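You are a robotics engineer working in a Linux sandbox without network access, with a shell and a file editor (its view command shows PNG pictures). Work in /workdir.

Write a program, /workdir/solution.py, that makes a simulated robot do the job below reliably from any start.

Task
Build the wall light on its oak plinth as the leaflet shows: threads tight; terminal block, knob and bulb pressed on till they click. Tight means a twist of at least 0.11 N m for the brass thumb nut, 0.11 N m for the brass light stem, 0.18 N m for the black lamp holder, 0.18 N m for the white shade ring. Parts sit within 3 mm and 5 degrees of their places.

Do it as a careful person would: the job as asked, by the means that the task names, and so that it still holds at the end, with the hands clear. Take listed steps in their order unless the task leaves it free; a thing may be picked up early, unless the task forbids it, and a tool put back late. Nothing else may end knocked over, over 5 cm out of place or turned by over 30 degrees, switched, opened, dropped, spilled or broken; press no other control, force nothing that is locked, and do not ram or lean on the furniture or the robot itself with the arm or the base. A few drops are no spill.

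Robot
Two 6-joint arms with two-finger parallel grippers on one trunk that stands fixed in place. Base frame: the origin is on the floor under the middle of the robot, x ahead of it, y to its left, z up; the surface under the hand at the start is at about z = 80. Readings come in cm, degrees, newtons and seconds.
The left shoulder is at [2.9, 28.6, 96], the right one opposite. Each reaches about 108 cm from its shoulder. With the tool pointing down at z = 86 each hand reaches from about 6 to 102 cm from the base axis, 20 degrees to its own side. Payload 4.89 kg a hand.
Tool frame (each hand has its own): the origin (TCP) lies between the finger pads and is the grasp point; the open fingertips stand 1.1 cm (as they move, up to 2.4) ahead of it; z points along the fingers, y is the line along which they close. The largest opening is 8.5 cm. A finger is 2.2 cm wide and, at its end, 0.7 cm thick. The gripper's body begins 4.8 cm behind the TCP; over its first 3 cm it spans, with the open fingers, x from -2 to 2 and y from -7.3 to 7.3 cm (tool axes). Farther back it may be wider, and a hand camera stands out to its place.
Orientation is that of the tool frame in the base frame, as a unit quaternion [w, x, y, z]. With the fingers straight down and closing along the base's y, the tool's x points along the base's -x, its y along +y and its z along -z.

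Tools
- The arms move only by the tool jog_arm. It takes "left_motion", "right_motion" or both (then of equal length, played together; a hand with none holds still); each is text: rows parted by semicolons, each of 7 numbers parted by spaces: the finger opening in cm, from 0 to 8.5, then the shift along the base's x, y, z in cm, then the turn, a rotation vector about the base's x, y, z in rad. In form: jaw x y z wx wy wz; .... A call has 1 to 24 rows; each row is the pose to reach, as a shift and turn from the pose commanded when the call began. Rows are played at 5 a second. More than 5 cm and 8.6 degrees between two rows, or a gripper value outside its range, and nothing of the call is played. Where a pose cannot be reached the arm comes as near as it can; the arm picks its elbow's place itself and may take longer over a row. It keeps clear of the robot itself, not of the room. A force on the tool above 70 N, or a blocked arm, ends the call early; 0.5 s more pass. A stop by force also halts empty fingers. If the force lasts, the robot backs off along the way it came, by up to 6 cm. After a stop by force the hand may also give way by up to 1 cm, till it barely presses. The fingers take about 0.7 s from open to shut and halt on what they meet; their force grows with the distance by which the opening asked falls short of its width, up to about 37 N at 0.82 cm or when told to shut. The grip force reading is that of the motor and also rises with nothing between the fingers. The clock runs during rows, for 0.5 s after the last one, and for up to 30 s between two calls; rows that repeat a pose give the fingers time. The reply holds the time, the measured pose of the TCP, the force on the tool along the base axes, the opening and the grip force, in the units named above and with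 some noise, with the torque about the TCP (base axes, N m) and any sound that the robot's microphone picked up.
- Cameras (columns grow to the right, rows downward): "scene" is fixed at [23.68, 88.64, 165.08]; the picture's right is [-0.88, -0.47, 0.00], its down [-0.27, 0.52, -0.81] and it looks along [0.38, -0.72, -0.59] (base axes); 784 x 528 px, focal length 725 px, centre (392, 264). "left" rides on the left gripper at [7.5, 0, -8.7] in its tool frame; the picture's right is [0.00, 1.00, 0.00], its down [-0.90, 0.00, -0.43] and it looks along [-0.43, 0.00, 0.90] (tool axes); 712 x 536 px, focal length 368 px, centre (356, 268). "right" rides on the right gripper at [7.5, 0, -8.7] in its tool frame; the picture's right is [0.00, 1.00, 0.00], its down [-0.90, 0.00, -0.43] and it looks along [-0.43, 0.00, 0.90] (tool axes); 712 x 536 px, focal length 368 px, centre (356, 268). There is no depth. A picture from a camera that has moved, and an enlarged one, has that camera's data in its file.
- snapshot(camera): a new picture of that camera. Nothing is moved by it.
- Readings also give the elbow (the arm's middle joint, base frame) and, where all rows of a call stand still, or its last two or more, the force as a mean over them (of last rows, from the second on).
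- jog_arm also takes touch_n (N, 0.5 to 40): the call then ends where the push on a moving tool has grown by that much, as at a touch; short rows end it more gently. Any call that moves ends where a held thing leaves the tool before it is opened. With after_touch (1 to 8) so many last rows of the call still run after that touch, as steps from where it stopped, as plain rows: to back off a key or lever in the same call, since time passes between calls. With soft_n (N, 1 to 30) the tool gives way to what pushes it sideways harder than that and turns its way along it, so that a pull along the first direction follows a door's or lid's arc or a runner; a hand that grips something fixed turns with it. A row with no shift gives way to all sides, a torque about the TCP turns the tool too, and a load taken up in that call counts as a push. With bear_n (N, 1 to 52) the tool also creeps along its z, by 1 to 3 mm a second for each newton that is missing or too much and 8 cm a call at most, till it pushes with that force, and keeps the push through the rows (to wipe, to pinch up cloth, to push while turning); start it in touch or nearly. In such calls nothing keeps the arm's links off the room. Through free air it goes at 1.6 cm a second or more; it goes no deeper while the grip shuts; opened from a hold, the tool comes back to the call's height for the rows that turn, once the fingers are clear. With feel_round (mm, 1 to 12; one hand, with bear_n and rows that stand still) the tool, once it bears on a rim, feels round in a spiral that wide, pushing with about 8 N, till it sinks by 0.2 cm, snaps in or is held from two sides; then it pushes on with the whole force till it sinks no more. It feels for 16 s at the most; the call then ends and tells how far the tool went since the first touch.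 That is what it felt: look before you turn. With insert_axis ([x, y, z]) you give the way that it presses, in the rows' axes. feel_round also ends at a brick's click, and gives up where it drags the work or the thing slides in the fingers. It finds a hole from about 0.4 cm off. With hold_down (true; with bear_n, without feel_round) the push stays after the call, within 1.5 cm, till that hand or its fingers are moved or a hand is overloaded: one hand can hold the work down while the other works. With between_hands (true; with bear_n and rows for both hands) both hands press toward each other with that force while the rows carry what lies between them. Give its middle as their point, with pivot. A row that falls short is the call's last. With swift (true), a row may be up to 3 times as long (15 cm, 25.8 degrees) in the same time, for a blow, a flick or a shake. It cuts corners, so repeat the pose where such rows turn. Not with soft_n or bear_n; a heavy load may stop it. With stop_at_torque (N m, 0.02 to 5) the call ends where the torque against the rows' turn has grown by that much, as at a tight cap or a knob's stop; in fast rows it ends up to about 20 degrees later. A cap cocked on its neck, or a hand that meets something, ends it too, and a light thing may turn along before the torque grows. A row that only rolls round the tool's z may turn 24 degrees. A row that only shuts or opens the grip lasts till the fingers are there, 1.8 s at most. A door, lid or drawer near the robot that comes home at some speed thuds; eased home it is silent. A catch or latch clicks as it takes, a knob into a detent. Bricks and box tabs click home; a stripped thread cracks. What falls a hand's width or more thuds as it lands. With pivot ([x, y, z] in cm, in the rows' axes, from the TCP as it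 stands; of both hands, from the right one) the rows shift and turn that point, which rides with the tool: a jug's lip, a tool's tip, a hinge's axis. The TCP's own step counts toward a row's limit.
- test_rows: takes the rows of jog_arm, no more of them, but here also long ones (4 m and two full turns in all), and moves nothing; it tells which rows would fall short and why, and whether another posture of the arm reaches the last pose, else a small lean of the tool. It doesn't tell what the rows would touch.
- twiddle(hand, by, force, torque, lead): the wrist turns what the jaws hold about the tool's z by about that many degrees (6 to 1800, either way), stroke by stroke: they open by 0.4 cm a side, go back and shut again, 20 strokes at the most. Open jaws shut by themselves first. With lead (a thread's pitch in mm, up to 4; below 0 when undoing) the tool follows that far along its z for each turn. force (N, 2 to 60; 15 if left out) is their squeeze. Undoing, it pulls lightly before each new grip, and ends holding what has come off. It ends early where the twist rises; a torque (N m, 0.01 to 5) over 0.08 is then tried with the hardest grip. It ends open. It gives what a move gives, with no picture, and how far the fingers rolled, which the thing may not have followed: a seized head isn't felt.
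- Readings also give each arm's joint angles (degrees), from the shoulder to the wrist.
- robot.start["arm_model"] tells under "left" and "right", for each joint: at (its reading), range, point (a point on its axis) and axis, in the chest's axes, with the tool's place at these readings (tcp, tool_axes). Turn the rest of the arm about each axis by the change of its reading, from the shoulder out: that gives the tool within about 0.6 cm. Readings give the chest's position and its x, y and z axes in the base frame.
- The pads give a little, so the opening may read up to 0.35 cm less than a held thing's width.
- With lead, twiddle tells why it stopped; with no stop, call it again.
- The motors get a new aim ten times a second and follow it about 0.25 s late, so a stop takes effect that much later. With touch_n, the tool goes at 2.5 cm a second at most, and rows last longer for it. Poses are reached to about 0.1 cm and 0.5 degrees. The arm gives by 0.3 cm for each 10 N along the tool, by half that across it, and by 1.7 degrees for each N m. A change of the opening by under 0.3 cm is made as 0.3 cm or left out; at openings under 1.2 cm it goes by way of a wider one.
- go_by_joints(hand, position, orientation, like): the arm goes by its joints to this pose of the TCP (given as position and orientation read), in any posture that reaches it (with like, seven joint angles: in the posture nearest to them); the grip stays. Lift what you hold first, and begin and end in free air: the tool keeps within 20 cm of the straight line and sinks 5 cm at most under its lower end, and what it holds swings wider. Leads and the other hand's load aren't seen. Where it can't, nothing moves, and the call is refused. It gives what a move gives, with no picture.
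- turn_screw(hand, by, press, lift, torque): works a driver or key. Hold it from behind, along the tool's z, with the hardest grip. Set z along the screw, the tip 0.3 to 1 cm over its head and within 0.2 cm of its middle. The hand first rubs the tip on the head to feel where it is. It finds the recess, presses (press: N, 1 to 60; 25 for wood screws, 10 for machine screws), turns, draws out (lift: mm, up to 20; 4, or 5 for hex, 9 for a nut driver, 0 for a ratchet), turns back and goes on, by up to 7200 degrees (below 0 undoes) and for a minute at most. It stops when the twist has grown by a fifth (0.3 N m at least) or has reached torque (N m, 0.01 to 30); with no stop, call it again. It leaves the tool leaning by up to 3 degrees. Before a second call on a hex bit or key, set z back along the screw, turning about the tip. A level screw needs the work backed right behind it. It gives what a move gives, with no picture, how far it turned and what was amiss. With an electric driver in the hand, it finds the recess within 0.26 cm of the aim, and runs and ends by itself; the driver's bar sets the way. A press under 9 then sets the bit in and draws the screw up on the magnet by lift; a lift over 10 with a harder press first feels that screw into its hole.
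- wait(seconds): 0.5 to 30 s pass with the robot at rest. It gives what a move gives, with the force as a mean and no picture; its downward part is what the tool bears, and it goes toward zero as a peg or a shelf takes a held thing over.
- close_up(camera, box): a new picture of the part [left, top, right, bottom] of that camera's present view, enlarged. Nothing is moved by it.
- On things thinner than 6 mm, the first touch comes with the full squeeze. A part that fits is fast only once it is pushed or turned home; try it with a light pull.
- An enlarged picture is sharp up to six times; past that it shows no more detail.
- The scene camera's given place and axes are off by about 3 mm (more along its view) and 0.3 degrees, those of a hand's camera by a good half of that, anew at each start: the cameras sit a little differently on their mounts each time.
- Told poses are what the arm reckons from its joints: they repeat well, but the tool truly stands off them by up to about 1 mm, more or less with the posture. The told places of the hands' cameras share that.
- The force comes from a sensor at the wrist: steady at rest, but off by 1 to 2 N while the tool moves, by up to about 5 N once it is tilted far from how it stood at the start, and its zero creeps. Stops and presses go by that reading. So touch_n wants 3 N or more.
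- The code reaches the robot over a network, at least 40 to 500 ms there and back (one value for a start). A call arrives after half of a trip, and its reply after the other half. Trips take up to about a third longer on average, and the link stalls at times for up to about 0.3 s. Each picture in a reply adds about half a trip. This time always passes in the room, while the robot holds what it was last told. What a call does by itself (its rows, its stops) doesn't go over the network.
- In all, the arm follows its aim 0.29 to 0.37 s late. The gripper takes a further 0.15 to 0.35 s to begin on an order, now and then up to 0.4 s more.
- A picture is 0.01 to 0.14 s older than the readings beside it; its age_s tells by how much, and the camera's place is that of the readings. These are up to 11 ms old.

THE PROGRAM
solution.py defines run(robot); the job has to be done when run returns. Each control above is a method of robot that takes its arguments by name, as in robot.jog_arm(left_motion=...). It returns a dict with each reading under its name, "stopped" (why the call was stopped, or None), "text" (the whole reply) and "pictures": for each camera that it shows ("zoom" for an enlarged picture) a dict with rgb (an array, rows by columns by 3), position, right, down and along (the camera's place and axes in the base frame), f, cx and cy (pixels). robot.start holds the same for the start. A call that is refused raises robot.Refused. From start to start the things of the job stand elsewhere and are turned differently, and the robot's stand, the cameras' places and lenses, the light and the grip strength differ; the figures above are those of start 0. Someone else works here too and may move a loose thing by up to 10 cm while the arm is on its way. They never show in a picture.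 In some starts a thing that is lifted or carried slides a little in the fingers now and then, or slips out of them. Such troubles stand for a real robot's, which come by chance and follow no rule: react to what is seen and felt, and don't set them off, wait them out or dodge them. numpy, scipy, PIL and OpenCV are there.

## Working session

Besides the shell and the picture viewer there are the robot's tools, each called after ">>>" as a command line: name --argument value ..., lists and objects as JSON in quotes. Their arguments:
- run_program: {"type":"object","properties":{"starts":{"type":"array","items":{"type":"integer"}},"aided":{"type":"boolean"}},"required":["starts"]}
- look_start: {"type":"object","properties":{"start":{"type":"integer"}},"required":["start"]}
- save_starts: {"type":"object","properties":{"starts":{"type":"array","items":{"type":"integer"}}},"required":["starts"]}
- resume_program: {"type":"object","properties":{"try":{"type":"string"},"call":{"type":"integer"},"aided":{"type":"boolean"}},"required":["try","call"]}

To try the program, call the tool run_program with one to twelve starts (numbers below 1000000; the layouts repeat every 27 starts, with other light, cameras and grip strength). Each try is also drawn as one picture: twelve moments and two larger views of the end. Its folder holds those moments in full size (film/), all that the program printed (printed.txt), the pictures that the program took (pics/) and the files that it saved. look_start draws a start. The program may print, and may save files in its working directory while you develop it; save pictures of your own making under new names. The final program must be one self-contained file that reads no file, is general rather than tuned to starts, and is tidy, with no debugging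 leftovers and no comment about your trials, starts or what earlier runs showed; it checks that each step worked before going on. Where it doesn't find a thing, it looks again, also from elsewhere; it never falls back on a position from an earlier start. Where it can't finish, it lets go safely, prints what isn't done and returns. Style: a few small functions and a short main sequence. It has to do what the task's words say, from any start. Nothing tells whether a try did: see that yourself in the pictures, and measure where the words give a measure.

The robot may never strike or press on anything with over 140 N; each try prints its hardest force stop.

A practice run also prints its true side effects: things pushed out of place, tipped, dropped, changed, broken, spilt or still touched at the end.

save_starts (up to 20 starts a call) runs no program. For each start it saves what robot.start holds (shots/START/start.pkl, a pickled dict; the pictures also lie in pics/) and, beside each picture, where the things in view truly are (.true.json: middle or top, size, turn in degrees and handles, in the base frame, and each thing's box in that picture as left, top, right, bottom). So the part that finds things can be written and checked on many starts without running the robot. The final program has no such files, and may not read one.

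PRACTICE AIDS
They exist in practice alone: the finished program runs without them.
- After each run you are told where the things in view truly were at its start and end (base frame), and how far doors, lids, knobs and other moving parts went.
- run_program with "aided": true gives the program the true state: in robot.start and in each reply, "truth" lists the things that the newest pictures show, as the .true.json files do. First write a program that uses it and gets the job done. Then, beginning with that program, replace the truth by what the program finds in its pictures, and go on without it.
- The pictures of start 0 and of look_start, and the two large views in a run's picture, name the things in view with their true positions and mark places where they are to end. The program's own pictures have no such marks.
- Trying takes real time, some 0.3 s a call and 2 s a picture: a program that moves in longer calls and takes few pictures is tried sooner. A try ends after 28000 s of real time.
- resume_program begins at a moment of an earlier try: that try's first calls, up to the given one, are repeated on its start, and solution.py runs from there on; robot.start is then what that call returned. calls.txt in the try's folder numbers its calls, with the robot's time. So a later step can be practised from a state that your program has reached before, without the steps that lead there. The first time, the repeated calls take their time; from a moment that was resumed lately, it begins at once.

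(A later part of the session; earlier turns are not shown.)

View /workdir/runs/004_start1/film.png

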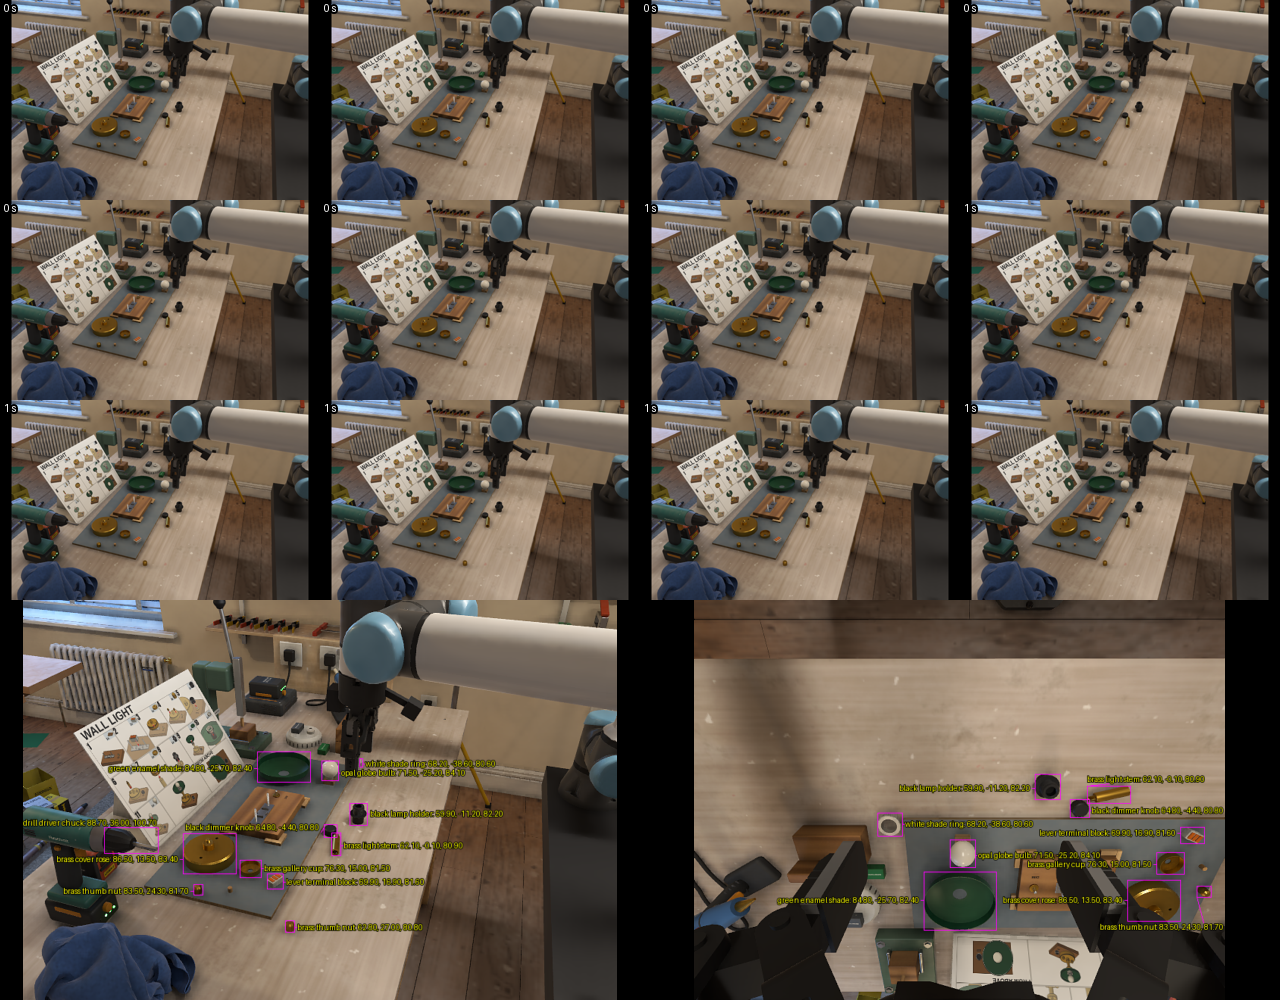

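View /workdir/runs/004_start1/pics/001_zoom.png

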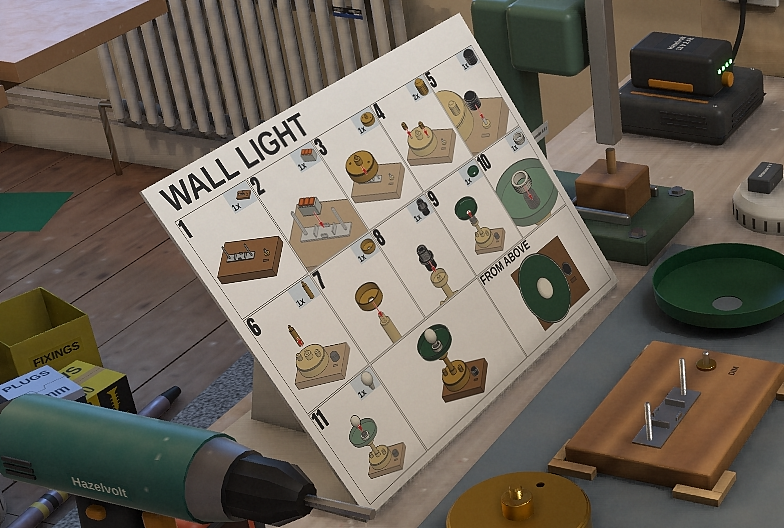

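View /workdir/runs/004_start1/pics/006_zoom.png

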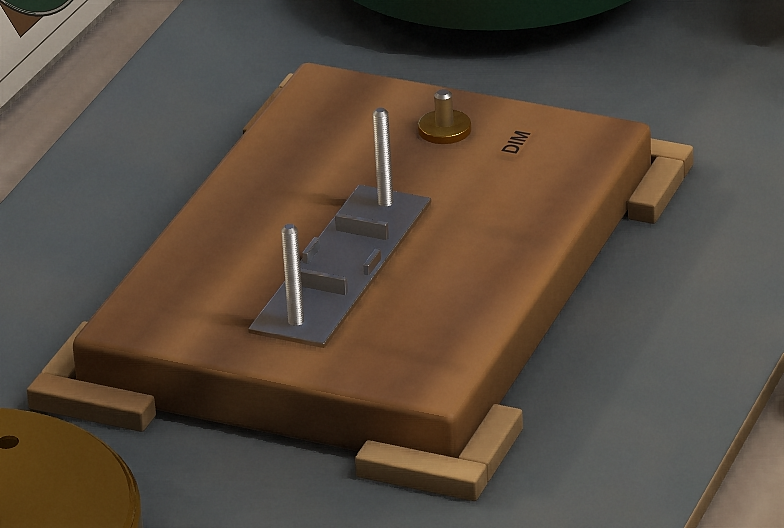

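View /workdir/runs/004_start1/pics/007_zoom.png

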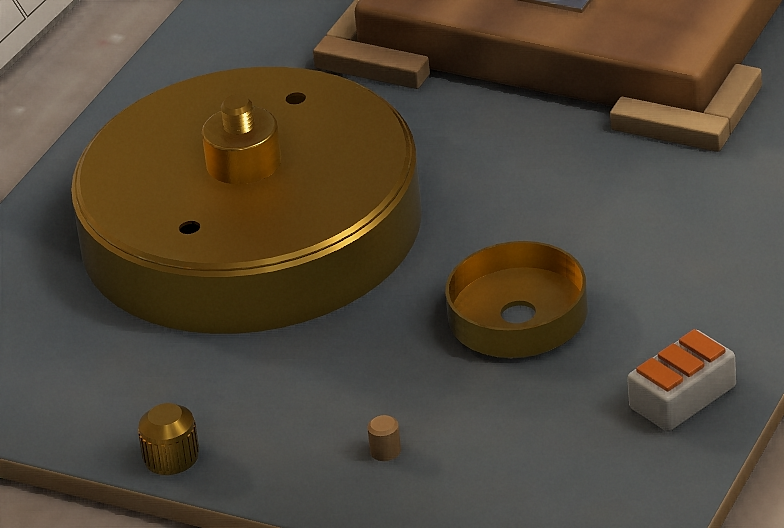

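View /workdir/runs/004_start1/pics/002_zoom.png

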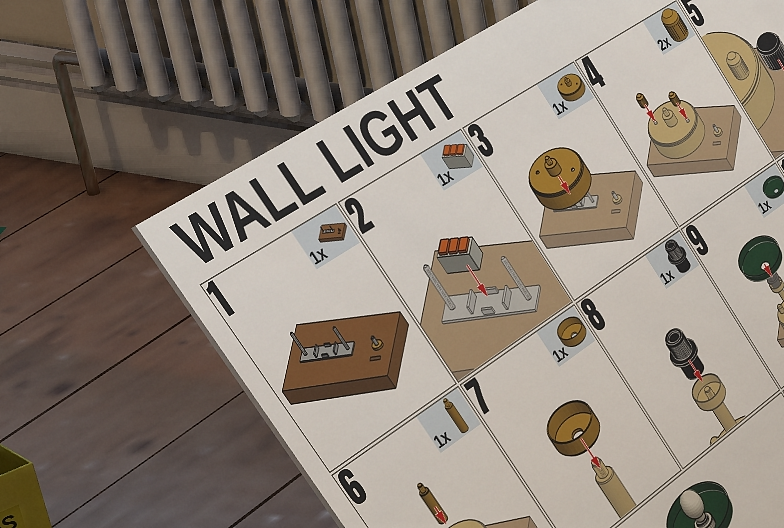

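View /workdir/runs/004_start1/pics/003_zoom.png

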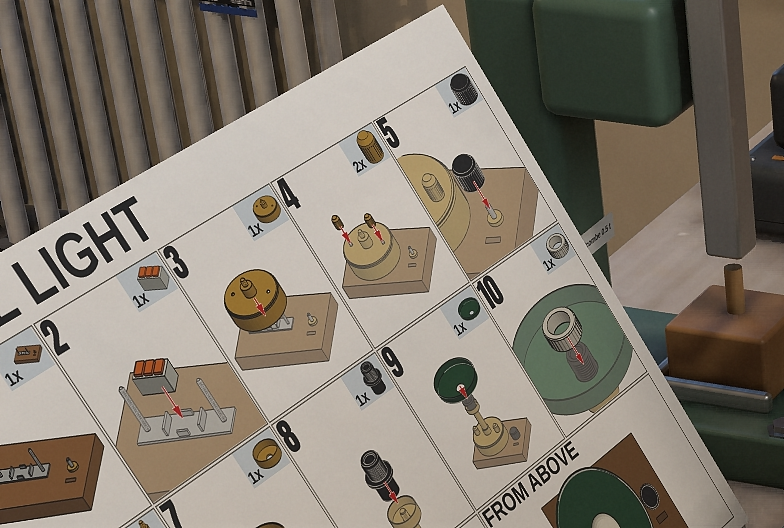

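View /workdir/runs/004_start1/pics/004_zoom.png

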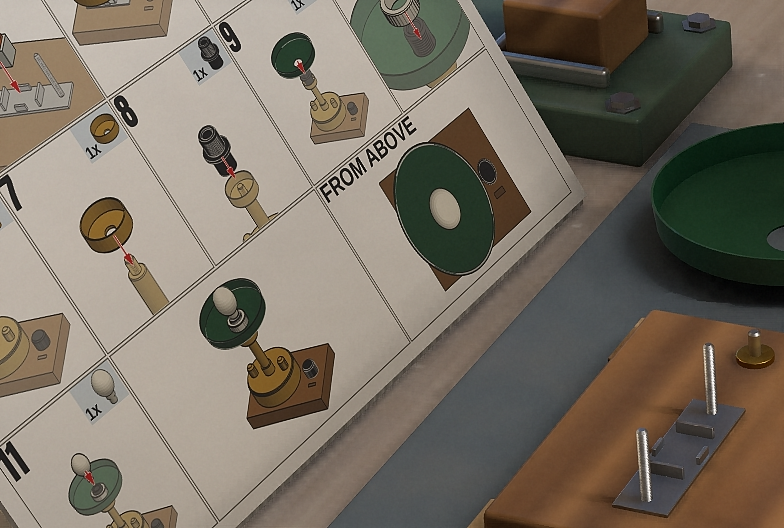

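```bash
cd /workdir; python3 - <<'E'
import json
short={'brass cover rose':'rose','brass gallery cup':'cup','green enamel shade':'shade','lever terminal block':'block','brass thumb nut':'nut','black dimmer knob':'knob','brass light stem':'stem','black lamp holder':'holder','white shade ring':'ring','opal globe bulb':'bulb','oak light plinth':'plinth'}
rows={}
for s in range(27):
    th={}
    for c in ['scene','left','right']:
        for t in json.load(open(f'shots/{s}/pics/000_{c}.true.json'))['things']:
            th[(t['name'],tuple(t['centre']))]=t
    for (n,c),t in th.items():
        if n in short:
            rows.setdefault(short[n],[]).append('%d:(%.0f,%.0f,%.1f|%d%s)'%(s,*c,t['yaw'],'/T%d'%t['tilt'] if t['tilt'] else ''))
for k,v in rows.items(): print(k,' '.join(v));print()
E
```

```text
rose 0:(89,6,83.4|-90) 1:(86,14,83.4|-90) 2:(90,21,83.4|84) 3:(92,24,83.4|-90) 4:(86,8,83.4|-90) 5:(86,24,83.4|-90) 6:(89,22,83.4|75) 7:(83,7,83.4|-100) 8:(92,10,83.4|127) 9:(89,28,83.4|-8) 10:(88,19,83.4|-107) 11:(86,28,83.4|-90) 12:(88,7,83.4|-179) 13:(88,24,83.4|-114) 14:(92,14,83.4|-90) 15:(89,32,83.4|82) 16:(82,18,83.4|-90) 17:(94,28,83.4|-87) 18:(84,18,83.4|177) 19:(85,14,83.4|9) 20:(86,14,83.4|-90) 21:(82,24,83.4|-90) 22:(92,27,83.4|-14) 23:(86,18,83.4|-90) 24:(89,19,83.4|54) 25:(92,24,83.4|-90) 26:(86,18,83.4|-90)

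cup 0:(76,5,81.5|-90) 1:(76,15,81.5|18) 2:(78,34,80.6|-127) 3:(80,39,80.6|153) 4:(73,3,81.5|156) 5:(67,13,81.5|123) 6:(93,33,81.5|-38) 7:(72,5,81.5|-90) 8:(80,23,81.2|-179/T14) 9:(71,28,81.2|179/T16) 10:(67,23,81.4|-109/T22) 11:(75,38,81.5|-148) 12:(74,6,81.5|-5) 13:(73,20,81.5|-70) 14:(75,15,81.5|-153) 15:(67,29,81.5|-71) 16:(63,18,81.5|-150) 17:(71,11,81.3|82/T19) 18:(84,31,81.5|-125) 19:(79,27,81.2|28/T16) 20:(77,19,81.5|161) 21:(68,23,81.5|-19) 22:(83,38,81.1|-101/T12) 23:(83,34,80.6|-55) 24:(77,34,80.6|-39) 25:(82,20,81.5|-90) 26:(77,17,81.5|-174)

shade 0:(88,-34,82.4|2) 1:(85,-26,82.4|77) 2:(89,-22,82.4|100) 3:(92,-18,82.4|102) 4:(87,-32,82.4|-81) 5:(89,-18,82.4|-4) 6:(90,-16,82.4|-90) 7:(80,-32,82.4|-90) 8:(90,-32,82.4|-90) 9:(90,-12,82.4|-90) 10:(86,-22,82.4|-18) 11:(86,-12,82.4|-90) 12:(86,-32,82.4|-90) 13:(86,-16,82.4|-90) 14:(90,-26,82.4|-90) 15:(88,-13,82.4|78) 16:(80,-22,82.4|-90) 17:(90,-16,82.4|-90) 18:(89,-23,82.4|-69) 19:(90,-26,82.4|-90) 20:(86,-26,82.4|-90) 21:(83,-17,82.4|-104) 22:(90,-16,82.4|-90) 23:(86,-22,82.4|-90) 24:(86,-22,82.4|-90) 25:(90,-16,82.4|-90) 26:(86,-22,82.4|-90)

block 0:(70,8,81.6|101) 1:(70,17,81.6|66) 2:(66,5,81.4|6/T32) 3:(92,35,81.6|-172) 4:(91,17,81.6|107) 5:(86,32,81.6|-53) 6:(71,20,81.3|3/T27) 7:(65,-1,81.6|138) 8:(73,-2,81.6|172) 9:(74,17,81.6|51) 10:(71,10,81.6|-76) 11:(88,41,81.6|-121) 12:(65,9,80.9|-95/T90) 13:(66,24,81.4|0/T34) 14:(78,8,81.6|-117) 15:(69,17,81.6|22) 16:(78,33,80.7|35) 17:(77,22,81.6|-70) 18:(74,12,81.6|-121) 19:(70,11,80.9|96/T90) 20:(66,1,81.2|178/T23) 21:(66,13,81.6|134) 22:(81,26,81.6|142) 23:(66,22,81.4|-1/T34) 24:(66,20,81.4|-162/T27) 25:(88,36,81.6|-17) 26:(83,27,81.6|173)

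nut 0:(88,17,81.7|113) 0:(65,21,80.8|-21) 1:(84,24,81.7|66) 1:(63,27,80.8|47) 2:(70,10,81.7|97) 2:(66,26,80.8|7) 3:(75,18,81.7|146) 3:(65,31,80.8|96) 4:(75,10,81.7|-169) 4:(68,21,81.7|-60) 5:(73,29,81.7|98) 5:(68,29,81.7|-114) 6:(72,13,81.7|-126) 6:(74,33,81.7|2) 7:(61,13,80.8|-112) 7:(65,15,81.7|-37) 8:(84,21,81.7|-158) 8:(66,15,80.8|148) 9:(80,34,81.7|123) 9:(64,36,80.8|-72) 10:(90,34,80.8|149) 10:(66,32,80.8|65) 11:(69,23,81.7|63) 11:(59,39,80.8|101) 12:(86,17,81.7|99) 12:(69,23,80.8|153) 13:(69,11,81.7|-44) 13:(69,36,81.7|-145) 14:(94,23,81.7|-7) 14:(77,25,81.7|-15) 15:(83,43,80.8|-2) 15:(65,37,80.8|-94/T90) 16:(66,10,81.7|97) 16:(64,34,80.8|157) 17:(86,34,81.7|-55) 17:(68,33,80.8|-75) 18:(78,34,80.8|-95) 18:(62,25,80.8|47) 19:(76,15,81.7|-90) 19:(62,23,80.8|-1) 20:(85,22,81.7|129) 20:(72,28,80.8|179/T90) 21:(63,27,81.7|43) 21:(62,38,80.8|-51) 22:(74,14,81.7|-25) 22:(70,33,80.8|54) 23:(71,8,81.7|81) 23:(68,34,80.8|12) 24:(75,14,81.7|-84) 24:(69,25,81.7|81) 25:(71,19,80.8|51) 25:(74,39,80.8|104) 26:(68,18,81.7|-138) 26:(67,32,80.8|5)

knob 0:(67,-12,81.7|-90) 1:(65,-4,80.8|84) 2:(59,-7,80.8|70) 3:(68,-9,80.8|-175) 4:(67,-18,81.7|92) 5:(61,0,80.8|173) 6:(71,-4,81.3|-137/T23) 7:(57,-16,80.8|117) 8:(68,-21,80.8|102) 9:(74,4,81.7|-139) 10:(70,-13,81.7|-8) 11:(70,11,81.7|-52) 12:(69,-6,81.7|67) 13:(69,-7,81.7|56) 14:(71,-7,81.3|-143/T21) 15:(56,6,80.8|77) 16:(63,-6,81.7|8) 17:(66,-4,80.8|148) 18:(76,-13,81.7|143) 19:(71,-11,81.5|13/T37) 20:(63,-16,80.8|-129) 21:(62,4,81.7|36) 22:(62,-7,80.8|39) 23:(70,-6,81.7|136) 24:(64,2,80.8|5) 25:(66,-0,80.8|71) 26:(63,-12,80.8|117)

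stem 0:(83,24,80.9|99/T90) 1:(62,-0,80.9|14/T90) 2:(91,40,80.9|-117/T90) 3:(80,30,81.8|1/T90) 4:(69,11,81.8|23/T90) 5:(79,39,81.1|5/T85) 6:(75,39,81.2|-21/T100) 7:(68,10,81.8|136/T90) 8:(79,3,81.8|-173/T90) 9:(85,43,81.2|88/T85) 10:(76,20,81.8|98/T90) 11:(71,19,81.8|144/T90) 12:(74,11,81.8|37/T90) 13:(81,33,81.8|-135/T90) 14:(88,27,81.5|27/T108) 15:(68,23,81.8|-64/T90) 16:(68,28,81.8|138/T90) 17:(76,13,81.8|52/T90) 18:(92,30,81.8|-125/T90) 19:(88,23,81.8|-179/T90) 20:(69,17,81.8|84/T90) 21:(80,42,80.9|-146/T90) 22:(81,18,81.8|-142/T90) 23:(76,18,81.8|-40/T90) 24:(85,30,81.8|19/T90) 25:(73,25,81.8|-90/T90) 26:(87,31,81.8|64/T90)

holder 0:(54,-14,82.2|-99) 1:(60,-11,82.2|-144) 2:(70,-11,83.1|31) 3:(75,8,83.1|178) 4:(60,-24,82.2|149) 5:(68,-8,83.1|-26) 6:(75,6,83.1|-96) 7:(63,-8,83.1|141) 8:(76,-24,83.1|-90) 9:(68,0,82.2|-65) 10:(68,3,83.1|-158) 11:(70,-2,83.1|149) 12:(68,-14,83.1|-72) 13:(57,-3,82.2|-128) 14:(68,-1,81.9|-85/T76) 15:(68,-2,83.1|51) 16:(54,-11,82.2|-133) 17:(75,1,83.1|-36) 18:(73,3,83.1|12) 19:(74,-4,83.1|-33) 20:(69,-5,83.1|111) 21:(65,-7,83.1|-31) 22:(68,5,81.9|96/T74) 23:(62,-10,82.2|98) 24:(60,-7,82.2|82) 25:(69,-10,82.2|104) 26:(60,-4,82.2|-150)

ring 0:(73,-44,80.6|178) 1:(68,-39,80.6|-19) 2:(67,-26,81.5|-66) 3:(64,-20,80.6|83) 4:(66,-39,81.2|-64/T17) 5:(71,-26,81.4|-155/T24) 6:(71,-27,81.1|71/T15) 7:(58,-36,80.6|149) 8:(72,-41,81.2|-108/T17) 9:(71,-24,80.6|178) 10:(55,-31,80.6|153) 11:(64,-20,80.6|-95) 12:(71,-42,81.2|91/T19) 13:(59,-20,80.6|145) 14:(68,-40,80.6|0) 15:(72,-20,81.5|-44) 16:(64,-34,80.6|103) 17:(72,-25,81.2|60/T18) 18:(76,-26,81.5|-90) 19:(63,-32,80.6|-47) 20:(54,-32,80.6|-15) 21:(70,-26,81.5|42) 22:(71,-21,81.2|165/T19) 23:(73,-29,81.5|147) 24:(69,-33,80.6|24) 25:(74,-22,81.5|165) 26:(68,-28,81.5|3)

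bulb 0:(57,-29,81.9|32/T67) 1:(72,-25,84.1|-90) 2:(60,-21,81.9|-127/T67) 3:(76,-15,84.1|-90) 4:(72,-30,84.1|-90) 5:(58,-18,81.9|-179/T67) 6:(66,-11,81.9|107/T67) 7:(66,-30,84.1|-90) 8:(70,-32,82.1|26/T81) 9:(65,-14,81.9|93/T67) 10:(64,-21,81.9|-17/T67) 11:(62,-11,81.9|-135/T67) 12:(61,-34,81.9|126/T67) 13:(72,-15,84.1|-90) 14:(76,-25,84.1|-90) 15:(58,-11,81.9|-135/T67) 16:(66,-20,84.1|-90) 17:(68,-14,81.9|-139/T67) 18:(62,-21,81.9|-73/T67) 19:(69,-22,81.9|77/T67) 20:(72,-25,84.1|-90) 21:(57,-14,81.9|17/T67) 22:(76,-15,84.1|-90) 23:(59,-19,81.9|120/T67) 24:(62,-20,81.9|119/T67) 25:(76,-15,84.1|-90) 26:(72,-20,84.1|-90)

plinth 2:(81,0,83.9|-90) 4:(81,-10,83.9|-90) 5:(81,5,83.9|-90) 6:(86,5,83.9|-90) 8:(86,-10,83.9|-90) 9:(86,10,83.9|-90) 11:(81,10,83.9|-90) 12:(81,-10,83.9|-90) 14:(86,-5,83.9|-90) 15:(81,10,83.9|-90) 16:(76,0,83.9|-90) 22:(86,5,83.9|-90) 23:(81,0,83.9|-90)
```

```bash
mkdir -p /workdir/dev; cd /workdir; cat > dev/base.py <<'E'
import numpy as np, time
from scipy.spatial.transform import Rotation as Rot
def quat2R(q): return Rot.from_quat([q[1],q[2],q[3],q[0]]).as_matrix()
def rv(v): return Rot.from_rotvec(v).as_matrix()
DOWN=np.diag([-1.,1,-1])
def down(yaw=0,tilt=0):
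    return rv([0,0,np.radians(yaw)])@rv([0,-np.radians(tilt),0])@DOWN
class Arm:
    def __init__(s,robot,side):
        s.r=robot;s.side=side;s.take(robot.start);s.jaw=min(8.5,s.gap)
    def take(s,rep):
        s.rep=rep
        s.p=np.array(rep[s.side+'_position']);s.R=quat2R(rep[s.side+'_orientation'])
        s.gap=rep[s.side+'_finger_gap'];s.F=np.array(rep[s.side+'_wrist_force']);s.M=np.array(rep[s.side+'_moment'])
        return rep
    def jog(s,rows,**k):
        t=time.time()
        txt='; '.join(' '.join('%.4f'%v for v in r) for r in rows)
        rep=s.take(s.r.jog_arm(**{s.side+'_motion':txt},**k))
        s.jaw=rows[-1][0]
        s.dt=time.time()-t
        return rep
    def go(s,p=None,R=None,jaw=None,step=4.5,hold=1,**k):
        p=s.p if p is None else np.array(p,float);R=s.R if R is None else R
        jaw=s.jaw if jaw is None else jaw
        d=p-s.p;w=Rot.from_matrix(R@s.R.T).as_rotvec()
        n=max(1,int(np.ceil(max(np.linalg.norm(d)/step,np.linalg.norm(w)/0.145))))
        if n+hold>24:
            s.go(s.p+d/2,rv(w/2)@s.R,jaw,step,0,**k)
            if s.rep['stopped']: return s.rep
            return s.go(p,R,jaw,step,hold,**k)
        rows=[[jaw,*(d*min(i,n)/n),*(w*min(i,n)/n)] for i in range(1,n+1+hold)]
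        return s.jog(rows,**k)
    def grip(s,jaw): return s.jog([[jaw,0,0,0,0,0,0]])
    def say(s,tag=''):
        r=s.rep;h=s.side
        extra=[l for l in r['text'].split('\n') if not l.startswith(('left_','right_','chest','clock'))]
        print(tag,'t=%.1f'%r['clock'],'p',s.p.round(2),'zax',s.R[:,2].round(3),'gap',s.gap,'gf',r[h+'_grasp_force'],'F',s.F,'M',s.M,'|',' / '.join(extra)[:400])
    def cam(s):
        c=s.p+s.R@[7.5,0,-8.7];return c,s.R@[0,1,0],s.R@[-.903,0,-.43],s.R@[-.43,0,.903]
    def zoom(s,pt,rad):
        c,r,d,a=s.cam();v=np.array(pt)-c;z=v@a
        f=s.r.start['pictures'][s.side]['f'] if s.side in s.r.start.get('pictures',{}) else 368
        u=356+f*(v@r)/z;w=268+f*(v@d)/z;h=f*rad/z
        return s.r.close_up(camera=s.side,box=[int(max(0,u-h*1.33)),int(max(0,w-h)),int(min(712,u+h*1.33)),int(min(536,w+h))])
    def aim(s,pt,R,dist,up=0):
        a=R@[-np.sin(np.radians(25.5-up)),0,np.cos(np.radians(25.5-up))]
        return s.go(np.array(pt)-a*dist-R@[7.5,0,-8.7],R)
def truth(rep,name): return [t for t in rep.get('truth',[]) if name in t['name']]
E
cat > solution.py <<'E'
import sys,os,time
print(os.getcwd(), os.path.exists('/workdir/dev/base.py'))
sys.path.insert(0,'/workdir/dev')
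from base import *
def run(robot):
    print(type(robot.start['truth']), str(robot.start['truth'])[:300])
    L=Arm(robot,'left');R=Arm(robot,'right')
    r=R.go([55,-38,112]);print(r['text'],r.keys(),R.dt, {k:v['rgb'].shape for k,v in r['pictures'].items()})
    r=L.go([70,5,105]);print(r['text'],r.keys(),L.dt)
    t=time.time();r=robot.snapshot(camera='left');print(r['text'],r.keys(),time.time()-t)
    t=time.time();r=L.zoom([81,-3,84],6);print(r['text'],r.keys(),time.time()-t)
    t=time.time();r=robot.wait(seconds=0.5);print(r['text'],r.keys(),time.time()-t)
    t=time.time();r=robot.test_rows(left_motion='8.5 0 0 -10 0 -1.5 0');print(r['text'],r.keys(),time.time()-t)
    for j in (6,4,2,0):
        L.grip(j);L.say();robot.snapshot(camera='left')
E
```

```text
(no output)
```

>>> run_program --starts '[1]' --aided true

```text
start 1: the program ran to its end; ended at 10 s after 14 calls; force stops 0; side effects: none; picture: runs/005_start1/film.png
truly, at the start (base frame, cm): brass cover rose middle [86.5, 13.5, 83.4], turned -90.0 degrees; brass gallery cup middle [76.3, 15.0, 81.5], turned 18.0 degrees; green enamel shade middle [84.8, -25.7, 82.4], turned 77.0 degrees; lever terminal block middle [69.9, 16.9, 81.6], turned 66.0 degrees; brass thumb nut middle [83.5, 24.3, 81.7], turned 66.0 degrees; brass thumb nut middle [62.8, 27.0, 80.8], turned 47.0 degrees; black dimmer knob middle [64.8, -4.4, 80.8], turned 84.0 degrees; brass light stem middle [62.1, -0.1, 80.9], turned 14.0 degrees; black lamp holder middle [59.9, -11.2, 82.2], turned -144.0 degrees; white shade ring middle [68.2, -38.6, 80.6], turned -19.0 degrees; opal globe bulb middle [71.5, -25.2, 84.1], turned -90.0 degrees; drill driver chuck middle [88.7, 36.0, 100.7], turned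 to -0.0 degrees (shut 0.0, open 360.0)
truly, at the end (base frame, cm): brass cover rose middle [86.5, 13.5, 83.4], turned -90.0 degrees; brass gallery cup middle [76.3, 15.0, 81.5], turned 18.0 degrees; green enamel shade middle [84.8, -25.7, 82.4], turned 77.0 degrees; lever terminal block middle [69.9, 16.9, 81.6], turned 66.0 degrees; brass thumb nut middle [83.5, 24.3, 81.7], turned 66.0 degrees; brass thumb nut middle [62.8, 27.0, 80.8], turned 47.0 degrees; black dimmer knob middle [64.8, -4.4, 80.8], turned 84.0 degrees; brass light stem middle [62.1, -0.1, 80.9], turned 14.0 degrees; black lamp holder middle [59.9, -11.2, 82.2], turned -144.0 degrees; white shade ring middle [68.2, -38.6, 80.6], turned -19.0 degrees; opal globe bulb middle [71.5, -25.2, 84.1], turned -90.0 degrees; oak light plinth middle [81.0, -5.0, 83.9], turned -90.0 degrees; wall light kit board middle [81.0, -5.0, 81.0], turned -90.0 degrees; oak moulding middle [72.0, -49.0, 84.0], turned -90.0 degrees; drill driver chuck middle [88.7, 36.0, 100.7], turned to -0.0 degrees (shut 0.0, open 360.0); green block battery middle [79.0, -43.0, 80.8], turned -90.0 degrees
truly, parts that move: drill driver chuck turns from 0 (shut) to 360 (open) degrees: -0 at the start, -0 to -0 on the way, -0 at the end; smoke detector test button slides from 0 (shut) to 4 (open) mm: -0 at the start, -0 to -0 on the way, -0 at the end; glue gun trigger slides from 0 (shut) to 12 (open) mm: -0 at the start, -0 to -0 on the way, -0 at the end
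rce', 'right_moment', 'right_finger_gap', 'right_grasp_force', 'right_joint angles', 'right_elbow', "left joints allow a turn about the tool's z of", 'chest position', 'chest axes', 'truth', 'pictures']) 2.7739572525024414
taken dict_keys(['stopped', 'text', 'taken', 'truth', 'pictures']) 1.5709614753723145
4.19 times; it has an f, cx and cy of its own dict_keys(['stopped', 'text', '4.19 times; it has an f, cx and cy of its own', 'truth', 'pictures']) 1.2273623943328857
clock: 4.7
left_position: [69.97, 4.97, 104.98]
left_orientation: [0.0, 0.0, 1.0, 0.0]
left_wrist_force: [-0.3, -0.2, -0.3]
left_mean force: [-0.32, -0.18, 0.04]
left_moment: [0.03, -0.04, 0.01]
left_finger_gap: 8.52
left_grasp_force: 0.0
left_joint angles: [19.6, 33.7, 0.0, 59.5, 93.2, 90.0, 19.6]
left_elbow: [28.0, 33.41, 131.39]
right_position: [54.96, -38.01, 112.0]
right_orientation: [0.001, 0.0, 1.0, 0.0]
right_wrist_force: [0.3, 0.2, 0.3]
right_mean force: [0.17, 0.25, 0.27]
right_moment: [-0.03, 0.04, 0.0]
right_finger_gap: 8.52
right_grasp_force: 0.1
right_joint angles: [-11.2, -2.6, 0.0, 95.9, 93.4, 90.0, -11.2]
right_elbow: [4.3, -40.91, 138.52]
chest position: [0.0, -0.01, 96.01]
chest axes: [[1.0, 0.0, 0.0], [0.0, 1.0, 0.0], [0.0, 0.0, 1.0]] dict_keys(['stopped', 'text', 'clock', 'left_position', 'left_orientation', 'left_wrist_force', 'left_mean force', 'left_moment', 'left_finger_gap', 'left_grasp_force', 'left_joint angles', 'left_elbow', 'right_position', 'right_orientation', 'right_wrist_force', 'right_mean force', 'right_moment', 'right_finger_gap', 'right_grasp_force', 'right_joint angles', 'right_elbow', 'chest position', 'chest axes', 'truth', 'pictures']) 1.6087207794189453
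every row is in reach dict_keys(['stopped', 'text', 'every row is in reach', 'truth', 'pictures']) 0.23935413360595703
 t=6.0 p [ 69.97   4.98 104.98] zax [ 0.  0. -1.] gap 6.04 gf 0.1 F [-0.3  0.   0. ] M [ 0.   -0.05  0.  ] | left joints allow a turn about the tool's z of: [190.0, -150.0]
 t=7.5 p [ 69.97   4.98 104.98] zax [ 0.  0. -1.] gap 4.04 gf 0.0 F [-0.3 -0.1  0. ] M [ 0.01 -0.04  0.  ] | left joints allow a turn about the tool's z of: [190.0, -150.0]
 t=8.8 p [ 69.97   4.97 104.98] zax [ 0.  0. -1.] gap 2.04 gf 0.0 F [ 0.1 -0.2  0. ] M [0.02 0.02 0.  ] | left joints allow a turn about the tool's z of: [190.0, -150.0]
 t=10.1 p [ 69.97   4.98 104.98] zax [ 0.  0. -1.] gap 0.0 gf 28.1 F [-0.4 -0.1  0.1] M [ 0.01 -0.07  0.01] | left joints allow a turn about the tool's z of: [190.0, -150.0]
```

```bash
cd /workdir; head -32 runs/005_start1/printed.txt | cut -c1-600; ls runs/005_start1/pics | tr '\n' ' '; cat runs/005_start1/calls.txt
```

```text
/workdir/runs/005_start1 True
<class 'list'> [{'name': 'brass cover rose', 'centre': [86.5, 13.5, 83.4], 'size': [11.0, 11.0, 5.0], 'yaw': -90.0, 'tilt': 0, 'foot_top_z': [80.9, 85.9]}, {'name': 'brass gallery cup', 'centre': [76.3, 15.0, 81.5], 'size': [4.4, 4.4, 1.3], 'yaw': 18.0, 'tilt': 0, 'foot_top_z': [80.9, 82.2]}, {'name': 'green ename
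clock: 1.7
left_position: [53.79, 15.71, 112.11]
left_orientation: [0.0, 0.0, 1.0, 0.0]
left_wrist_force: [-0.2, 0.2, 0.1]
left_moment: [-0.01, -0.04, 0.0]
left_finger_gap: 8.52
left_grasp_force: 0.0
left_joint angles: [14.6, 5.0, 0.0, 87.9, 92.9, 90.0, 14.5]
left_elbow: [9.41, 40.4, 138.29]
right_position: [54.97, -38.06, 111.98]
right_orientation: [0.0, 0.0, 1.0, 0.001]
right_wrist_force: [0.1, 0.3, 0.2]
right_moment: [-0.05, 0.01, 0.01]
right_finger_gap: 8.52
right_grasp_force: 0.2
right_joint angles: [-11.3, -2.6, 0.0, 95.9, 93.4, 89.9, -11.3]
right_elbow: [4.3, -40.91, 138.52]
right joints allow a turn about the tool's z of: [180.0, -160.0]
chest position: [0.0, -0.01, 96.01]
chest axes: [[1.0, 0.0, 0.0], [0.0, 1.0, 0.0], [0.0, 0.0, 1.0]] dict_keys(['stopped', 'text', 'clock', 'left_position', 'left_orientation', 'left_wrist_force', 'left_moment', 'left_finger_gap', 'left_grasp_force', 'left_joint angles', 'left_elbow', 'right_position', 'right_orientation', 'right_wrist_force', 'right_moment', 'right_finger_gap', 'right_grasp_force', 'right_joint angles', 'right_elbow', "right joints allow a turn about the tool's z of", 'chest position', 'chest axes', 'truth', 'pictures']) 2.5586347579956055 {}
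clock: 3.5
left_position: [69.97, 4.96, 104.98]
left_orientation: [-0.001, 0.0, 1.0, 0.0]
left_wrist_force: [-0.2, -0.2, 0.2]
left_moment: [0.02, -0.03, 0.0]
left_finger_gap: 8.52
left_grasp_force: 0.0
left_joint angles: [19.6, 33.7, 0.0, 59.4, 93.0, 90.0, 19.6]
left_elbow: [28.0, 33.41, 131.39]
right_position: [54.96, -38.04, 111.98]
000_left.json 000_left.png 000_right.json 000_right.png 000_scene.json 000_scene.png 003_left.json 003_left.png 004_zoom.json 004_zoom.png 009_left.json 009_left.png 011_left.json 011_left.png 013_left.json 013_left.png 015_left.json 015_left.png 1 1.7 s jog_arm
2 3.5 s jog_arm
3 3.5 s snapshot
4 3.6 s close_up
5 4.7 s wait
6 4.8 s test_rows
7 6.0 s jog_arm
8 6.0 s snapshot
9 7.5 s jog_arm
10 7.5 s snapshot
11 8.8 s jog_arm
12 8.9 s snapshot
13 10.1 s jog_arm
14 10.2 s snapshot
```

```bash
cd /workdir; cat > solution.py <<'E'
import sys,os,time,json,shutil
sys.path.insert(0,'/workdir/dev')
from base import *
from PIL import Image
def keep(rep,name):
    p=rep['pictures']['zoom'];Image.fromarray(p['rgb']).save(name+'.png')
    json.dump({k:(v.tolist() if hasattr(v,'tolist') else v) for k,v in p.items() if k!='rgb'},open(name+'.json','w'))
def run(robot):
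    L=Arm(robot,'left');R=Arm(robot,'right')
    R.go([45,-45,112])
    T={'rose':([86.5,13.5,83.4],6.5),'cup':([76.3,15,81.5],2.8),'block':([69.9,16.9,81.6],2.6),'nut':([62.8,27,80.8],2.4),'stem':([62.1,-.1,80.9],4),'bracket':([81,-2.5,84.5],5),'peg':([76,23.5,81.3],2.6)}
    for n,(p,r) in T.items():
        L.aim(p,down(0,-25.5),24);keep(L.zoom(p,r),n+'_top')
    for n,(p,r) in T.items():
        L.aim(p,down(0 if n!='stem' else -76,35),25);keep(L.zoom(p,r),n+'_side')
    L.go([50,35,112],down())
    T={'knob':([64.8,-4.4,80.8],2.6),'holder':([59.9,-11.2,82.2],3.2),'ring':([68.2,-38.6,80.6],2.8),'bulb':([71.5,-25.2,84.1],4.2),'shade':([84.8,-25.7,82.4],8.5),'shaft':([81,-11.5,83.5],2.6)}
    for n,(p,r) in T.items():
        R.aim(p,down(0,-25.5),24);keep(R.zoom(p,r),n+'_top')
    for n,(p,r) in T.items():
        R.aim(p,down(0,35),25 if n!='shade' else 30);keep(R.zoom(p,r),n+'_side')
E
```

```text
(no output)
```

>>> run_program --starts '[1]'

```text
start 1: the program ran to its end; ended at 62 s after 54 calls; force stops 0; side effects: none; picture: runs/006_start1/film.png
truly, at the start (base frame, cm): brass cover rose middle [86.5, 13.5, 83.4], turned -90.0 degrees; brass gallery cup middle [76.3, 15.0, 81.5], turned 18.0 degrees; green enamel shade middle [84.8, -25.7, 82.4], turned 77.0 degrees; lever terminal block middle [69.9, 16.9, 81.6], turned 66.0 degrees; brass thumb nut middle [83.5, 24.3, 81.7], turned 66.0 degrees; brass thumb nut middle [62.8, 27.0, 80.8], turned 47.0 degrees; black dimmer knob middle [64.8, -4.4, 80.8], turned 84.0 degrees; brass light stem middle [62.1, -0.1, 80.9], turned 14.0 degrees; black lamp holder middle [59.9, -11.2, 82.2], turned -144.0 degrees; white shade ring middle [68.2, -38.6, 80.6], turned -19.0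 degrees; opal globe bulb middle [71.5, -25.2, 84.1], turned -90.0 degrees; drill driver chuck middle [88.7, 36.0, 100.7], turned to -0.0 degrees (shut 0.0, open 360.0)
truly, at the end (base frame, cm): brass cover rose middle [86.5, 13.5, 83.4], turned -90.0 degrees; brass gallery cup middle [76.3, 15.0, 81.5], turned 18.0 degrees; green enamel shade middle [84.8, -25.7, 82.4], turned 77.0 degrees; lever terminal block middle [69.9, 16.9, 81.6], turned 66.0 degrees; brass thumb nut middle [83.5, 24.3, 81.7], turned 66.0 degrees; brass thumb nut middle [62.8, 27.0, 80.8], turned 47.0 degrees; black dimmer knob middle [64.8, -4.4, 80.8], turned 84.0 degrees; brass light stem middle [62.1, -0.1, 80.9], turned 14.0 degrees; black lamp holder middle [59.9, -11.2, 82.2], turned -144.0 degrees; opal globe bulb middle [71.5, -25.2, 84.1], turned -90.0 degrees; oak light plinth middle [81.0, -5.0, 83.9], turned -90.0 degrees; wall light kit board middle [81.0, -5.0, 81.0], turned -90.0 degrees; wall light leaflet middle [108.0, -6.7, 93.3], turned -93.0 degrees; drill driver chuck middle [88.7, 36.0, 100.7], turned to -0.0 degrees (shut 0.0, open 360.0); smoke detector test button middle [84.8, -48.0, 83.4], slid to -0.0 (shut 0.0, open 0.4); smoke detector middle [87.0, -48.0, 81.5], turned -90.0 degrees
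truly, parts that move: drill driver chuck turns from 0 (shut) to 360 (open) degrees: -0 at the start, -0 to -0 on the way, -0 at the end; drill driver trigger slides from 0 (shut) to 8 (open) mm: -0 at the start, -0 to -0 on the way, -0 at the end; drill driver battery release button slides from 0 (shut) to 4 (open) mm: -0 at the start, -0 to -0 on the way, -0 at the end; drill driver direction switch slides from 0 (shut) to 8 (open) mm: 0 at the start, 0 to 0 on the way, 0 at the end; smoke detector test button slides from 0 (shut) to 4 (open) mm: -0 at the start, -0 to -0 on the way, -0 at the end; arbor press ram slides from 0 (shut) to 40 (open) mm: -0 at the start, -0 to -0 on the way, -0 at the end; fluted dowel slides from 0 (shut) to 25 (open) mm: 0 at the start, 0 to 0 on the way, 0 at the end
```

```bash
cd /workdir; cat > dev/mont.py <<'E'
import sys,cv2,numpy as np,os
def mont(files,out,cols=3,w=520,gamma=1.0):
    ims=[]
    for f in files:
        im=cv2.imread(f) if isinstance(f,str) else f
        im=cv2.resize(im,(w,int(round(im.shape[0]*w/im.shape[1]))),interpolation=cv2.INTER_AREA)
        if gamma!=1: im=(255*(im/255.)**gamma).astype(np.uint8)
        if isinstance(f,str): cv2.putText(im,os.path.basename(f)[:-4],(4,14),0,0.45,(0,255,255),1)
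        ims.append(im)
    h=max(i.shape[0] for i in ims)
    ims=[np.pad(i,((0,h-i.shape[0]),(0,0),(0,0))) for i in ims]
    while len(ims)%cols: ims.append(np.zeros_like(ims[0]))
    cv2.imwrite(out,np.vstack([np.hstack(ims[i:i+cols]) for i in range(0,len(ims),cols)]))
if __name__=='__main__':
    mont(sys.argv[5:],sys.argv[1],int(sys.argv[2]),int(sys.argv[3]),float(sys.argv[4]))
E
cd runs/006_start1; python3 ../../dev/mont.py /tmp/a.png 4 400 0.75 {rose,cup,block,nut}_top.png {rose,cup,block,nut}_side.png {stem,bracket,peg,shaft}_top.png {stem,bracket,peg,shaft}_side.png; python3 ../../dev/mont.py /tmp/b.png 4 400 0.6 {knob,holder,ring,bulb}_top.png {knob,holder,ring,bulb}_side.png shade_top.png shade_side.png ../005_start1/pics/0{03,15}_left.png
```

```text
(no output)
```

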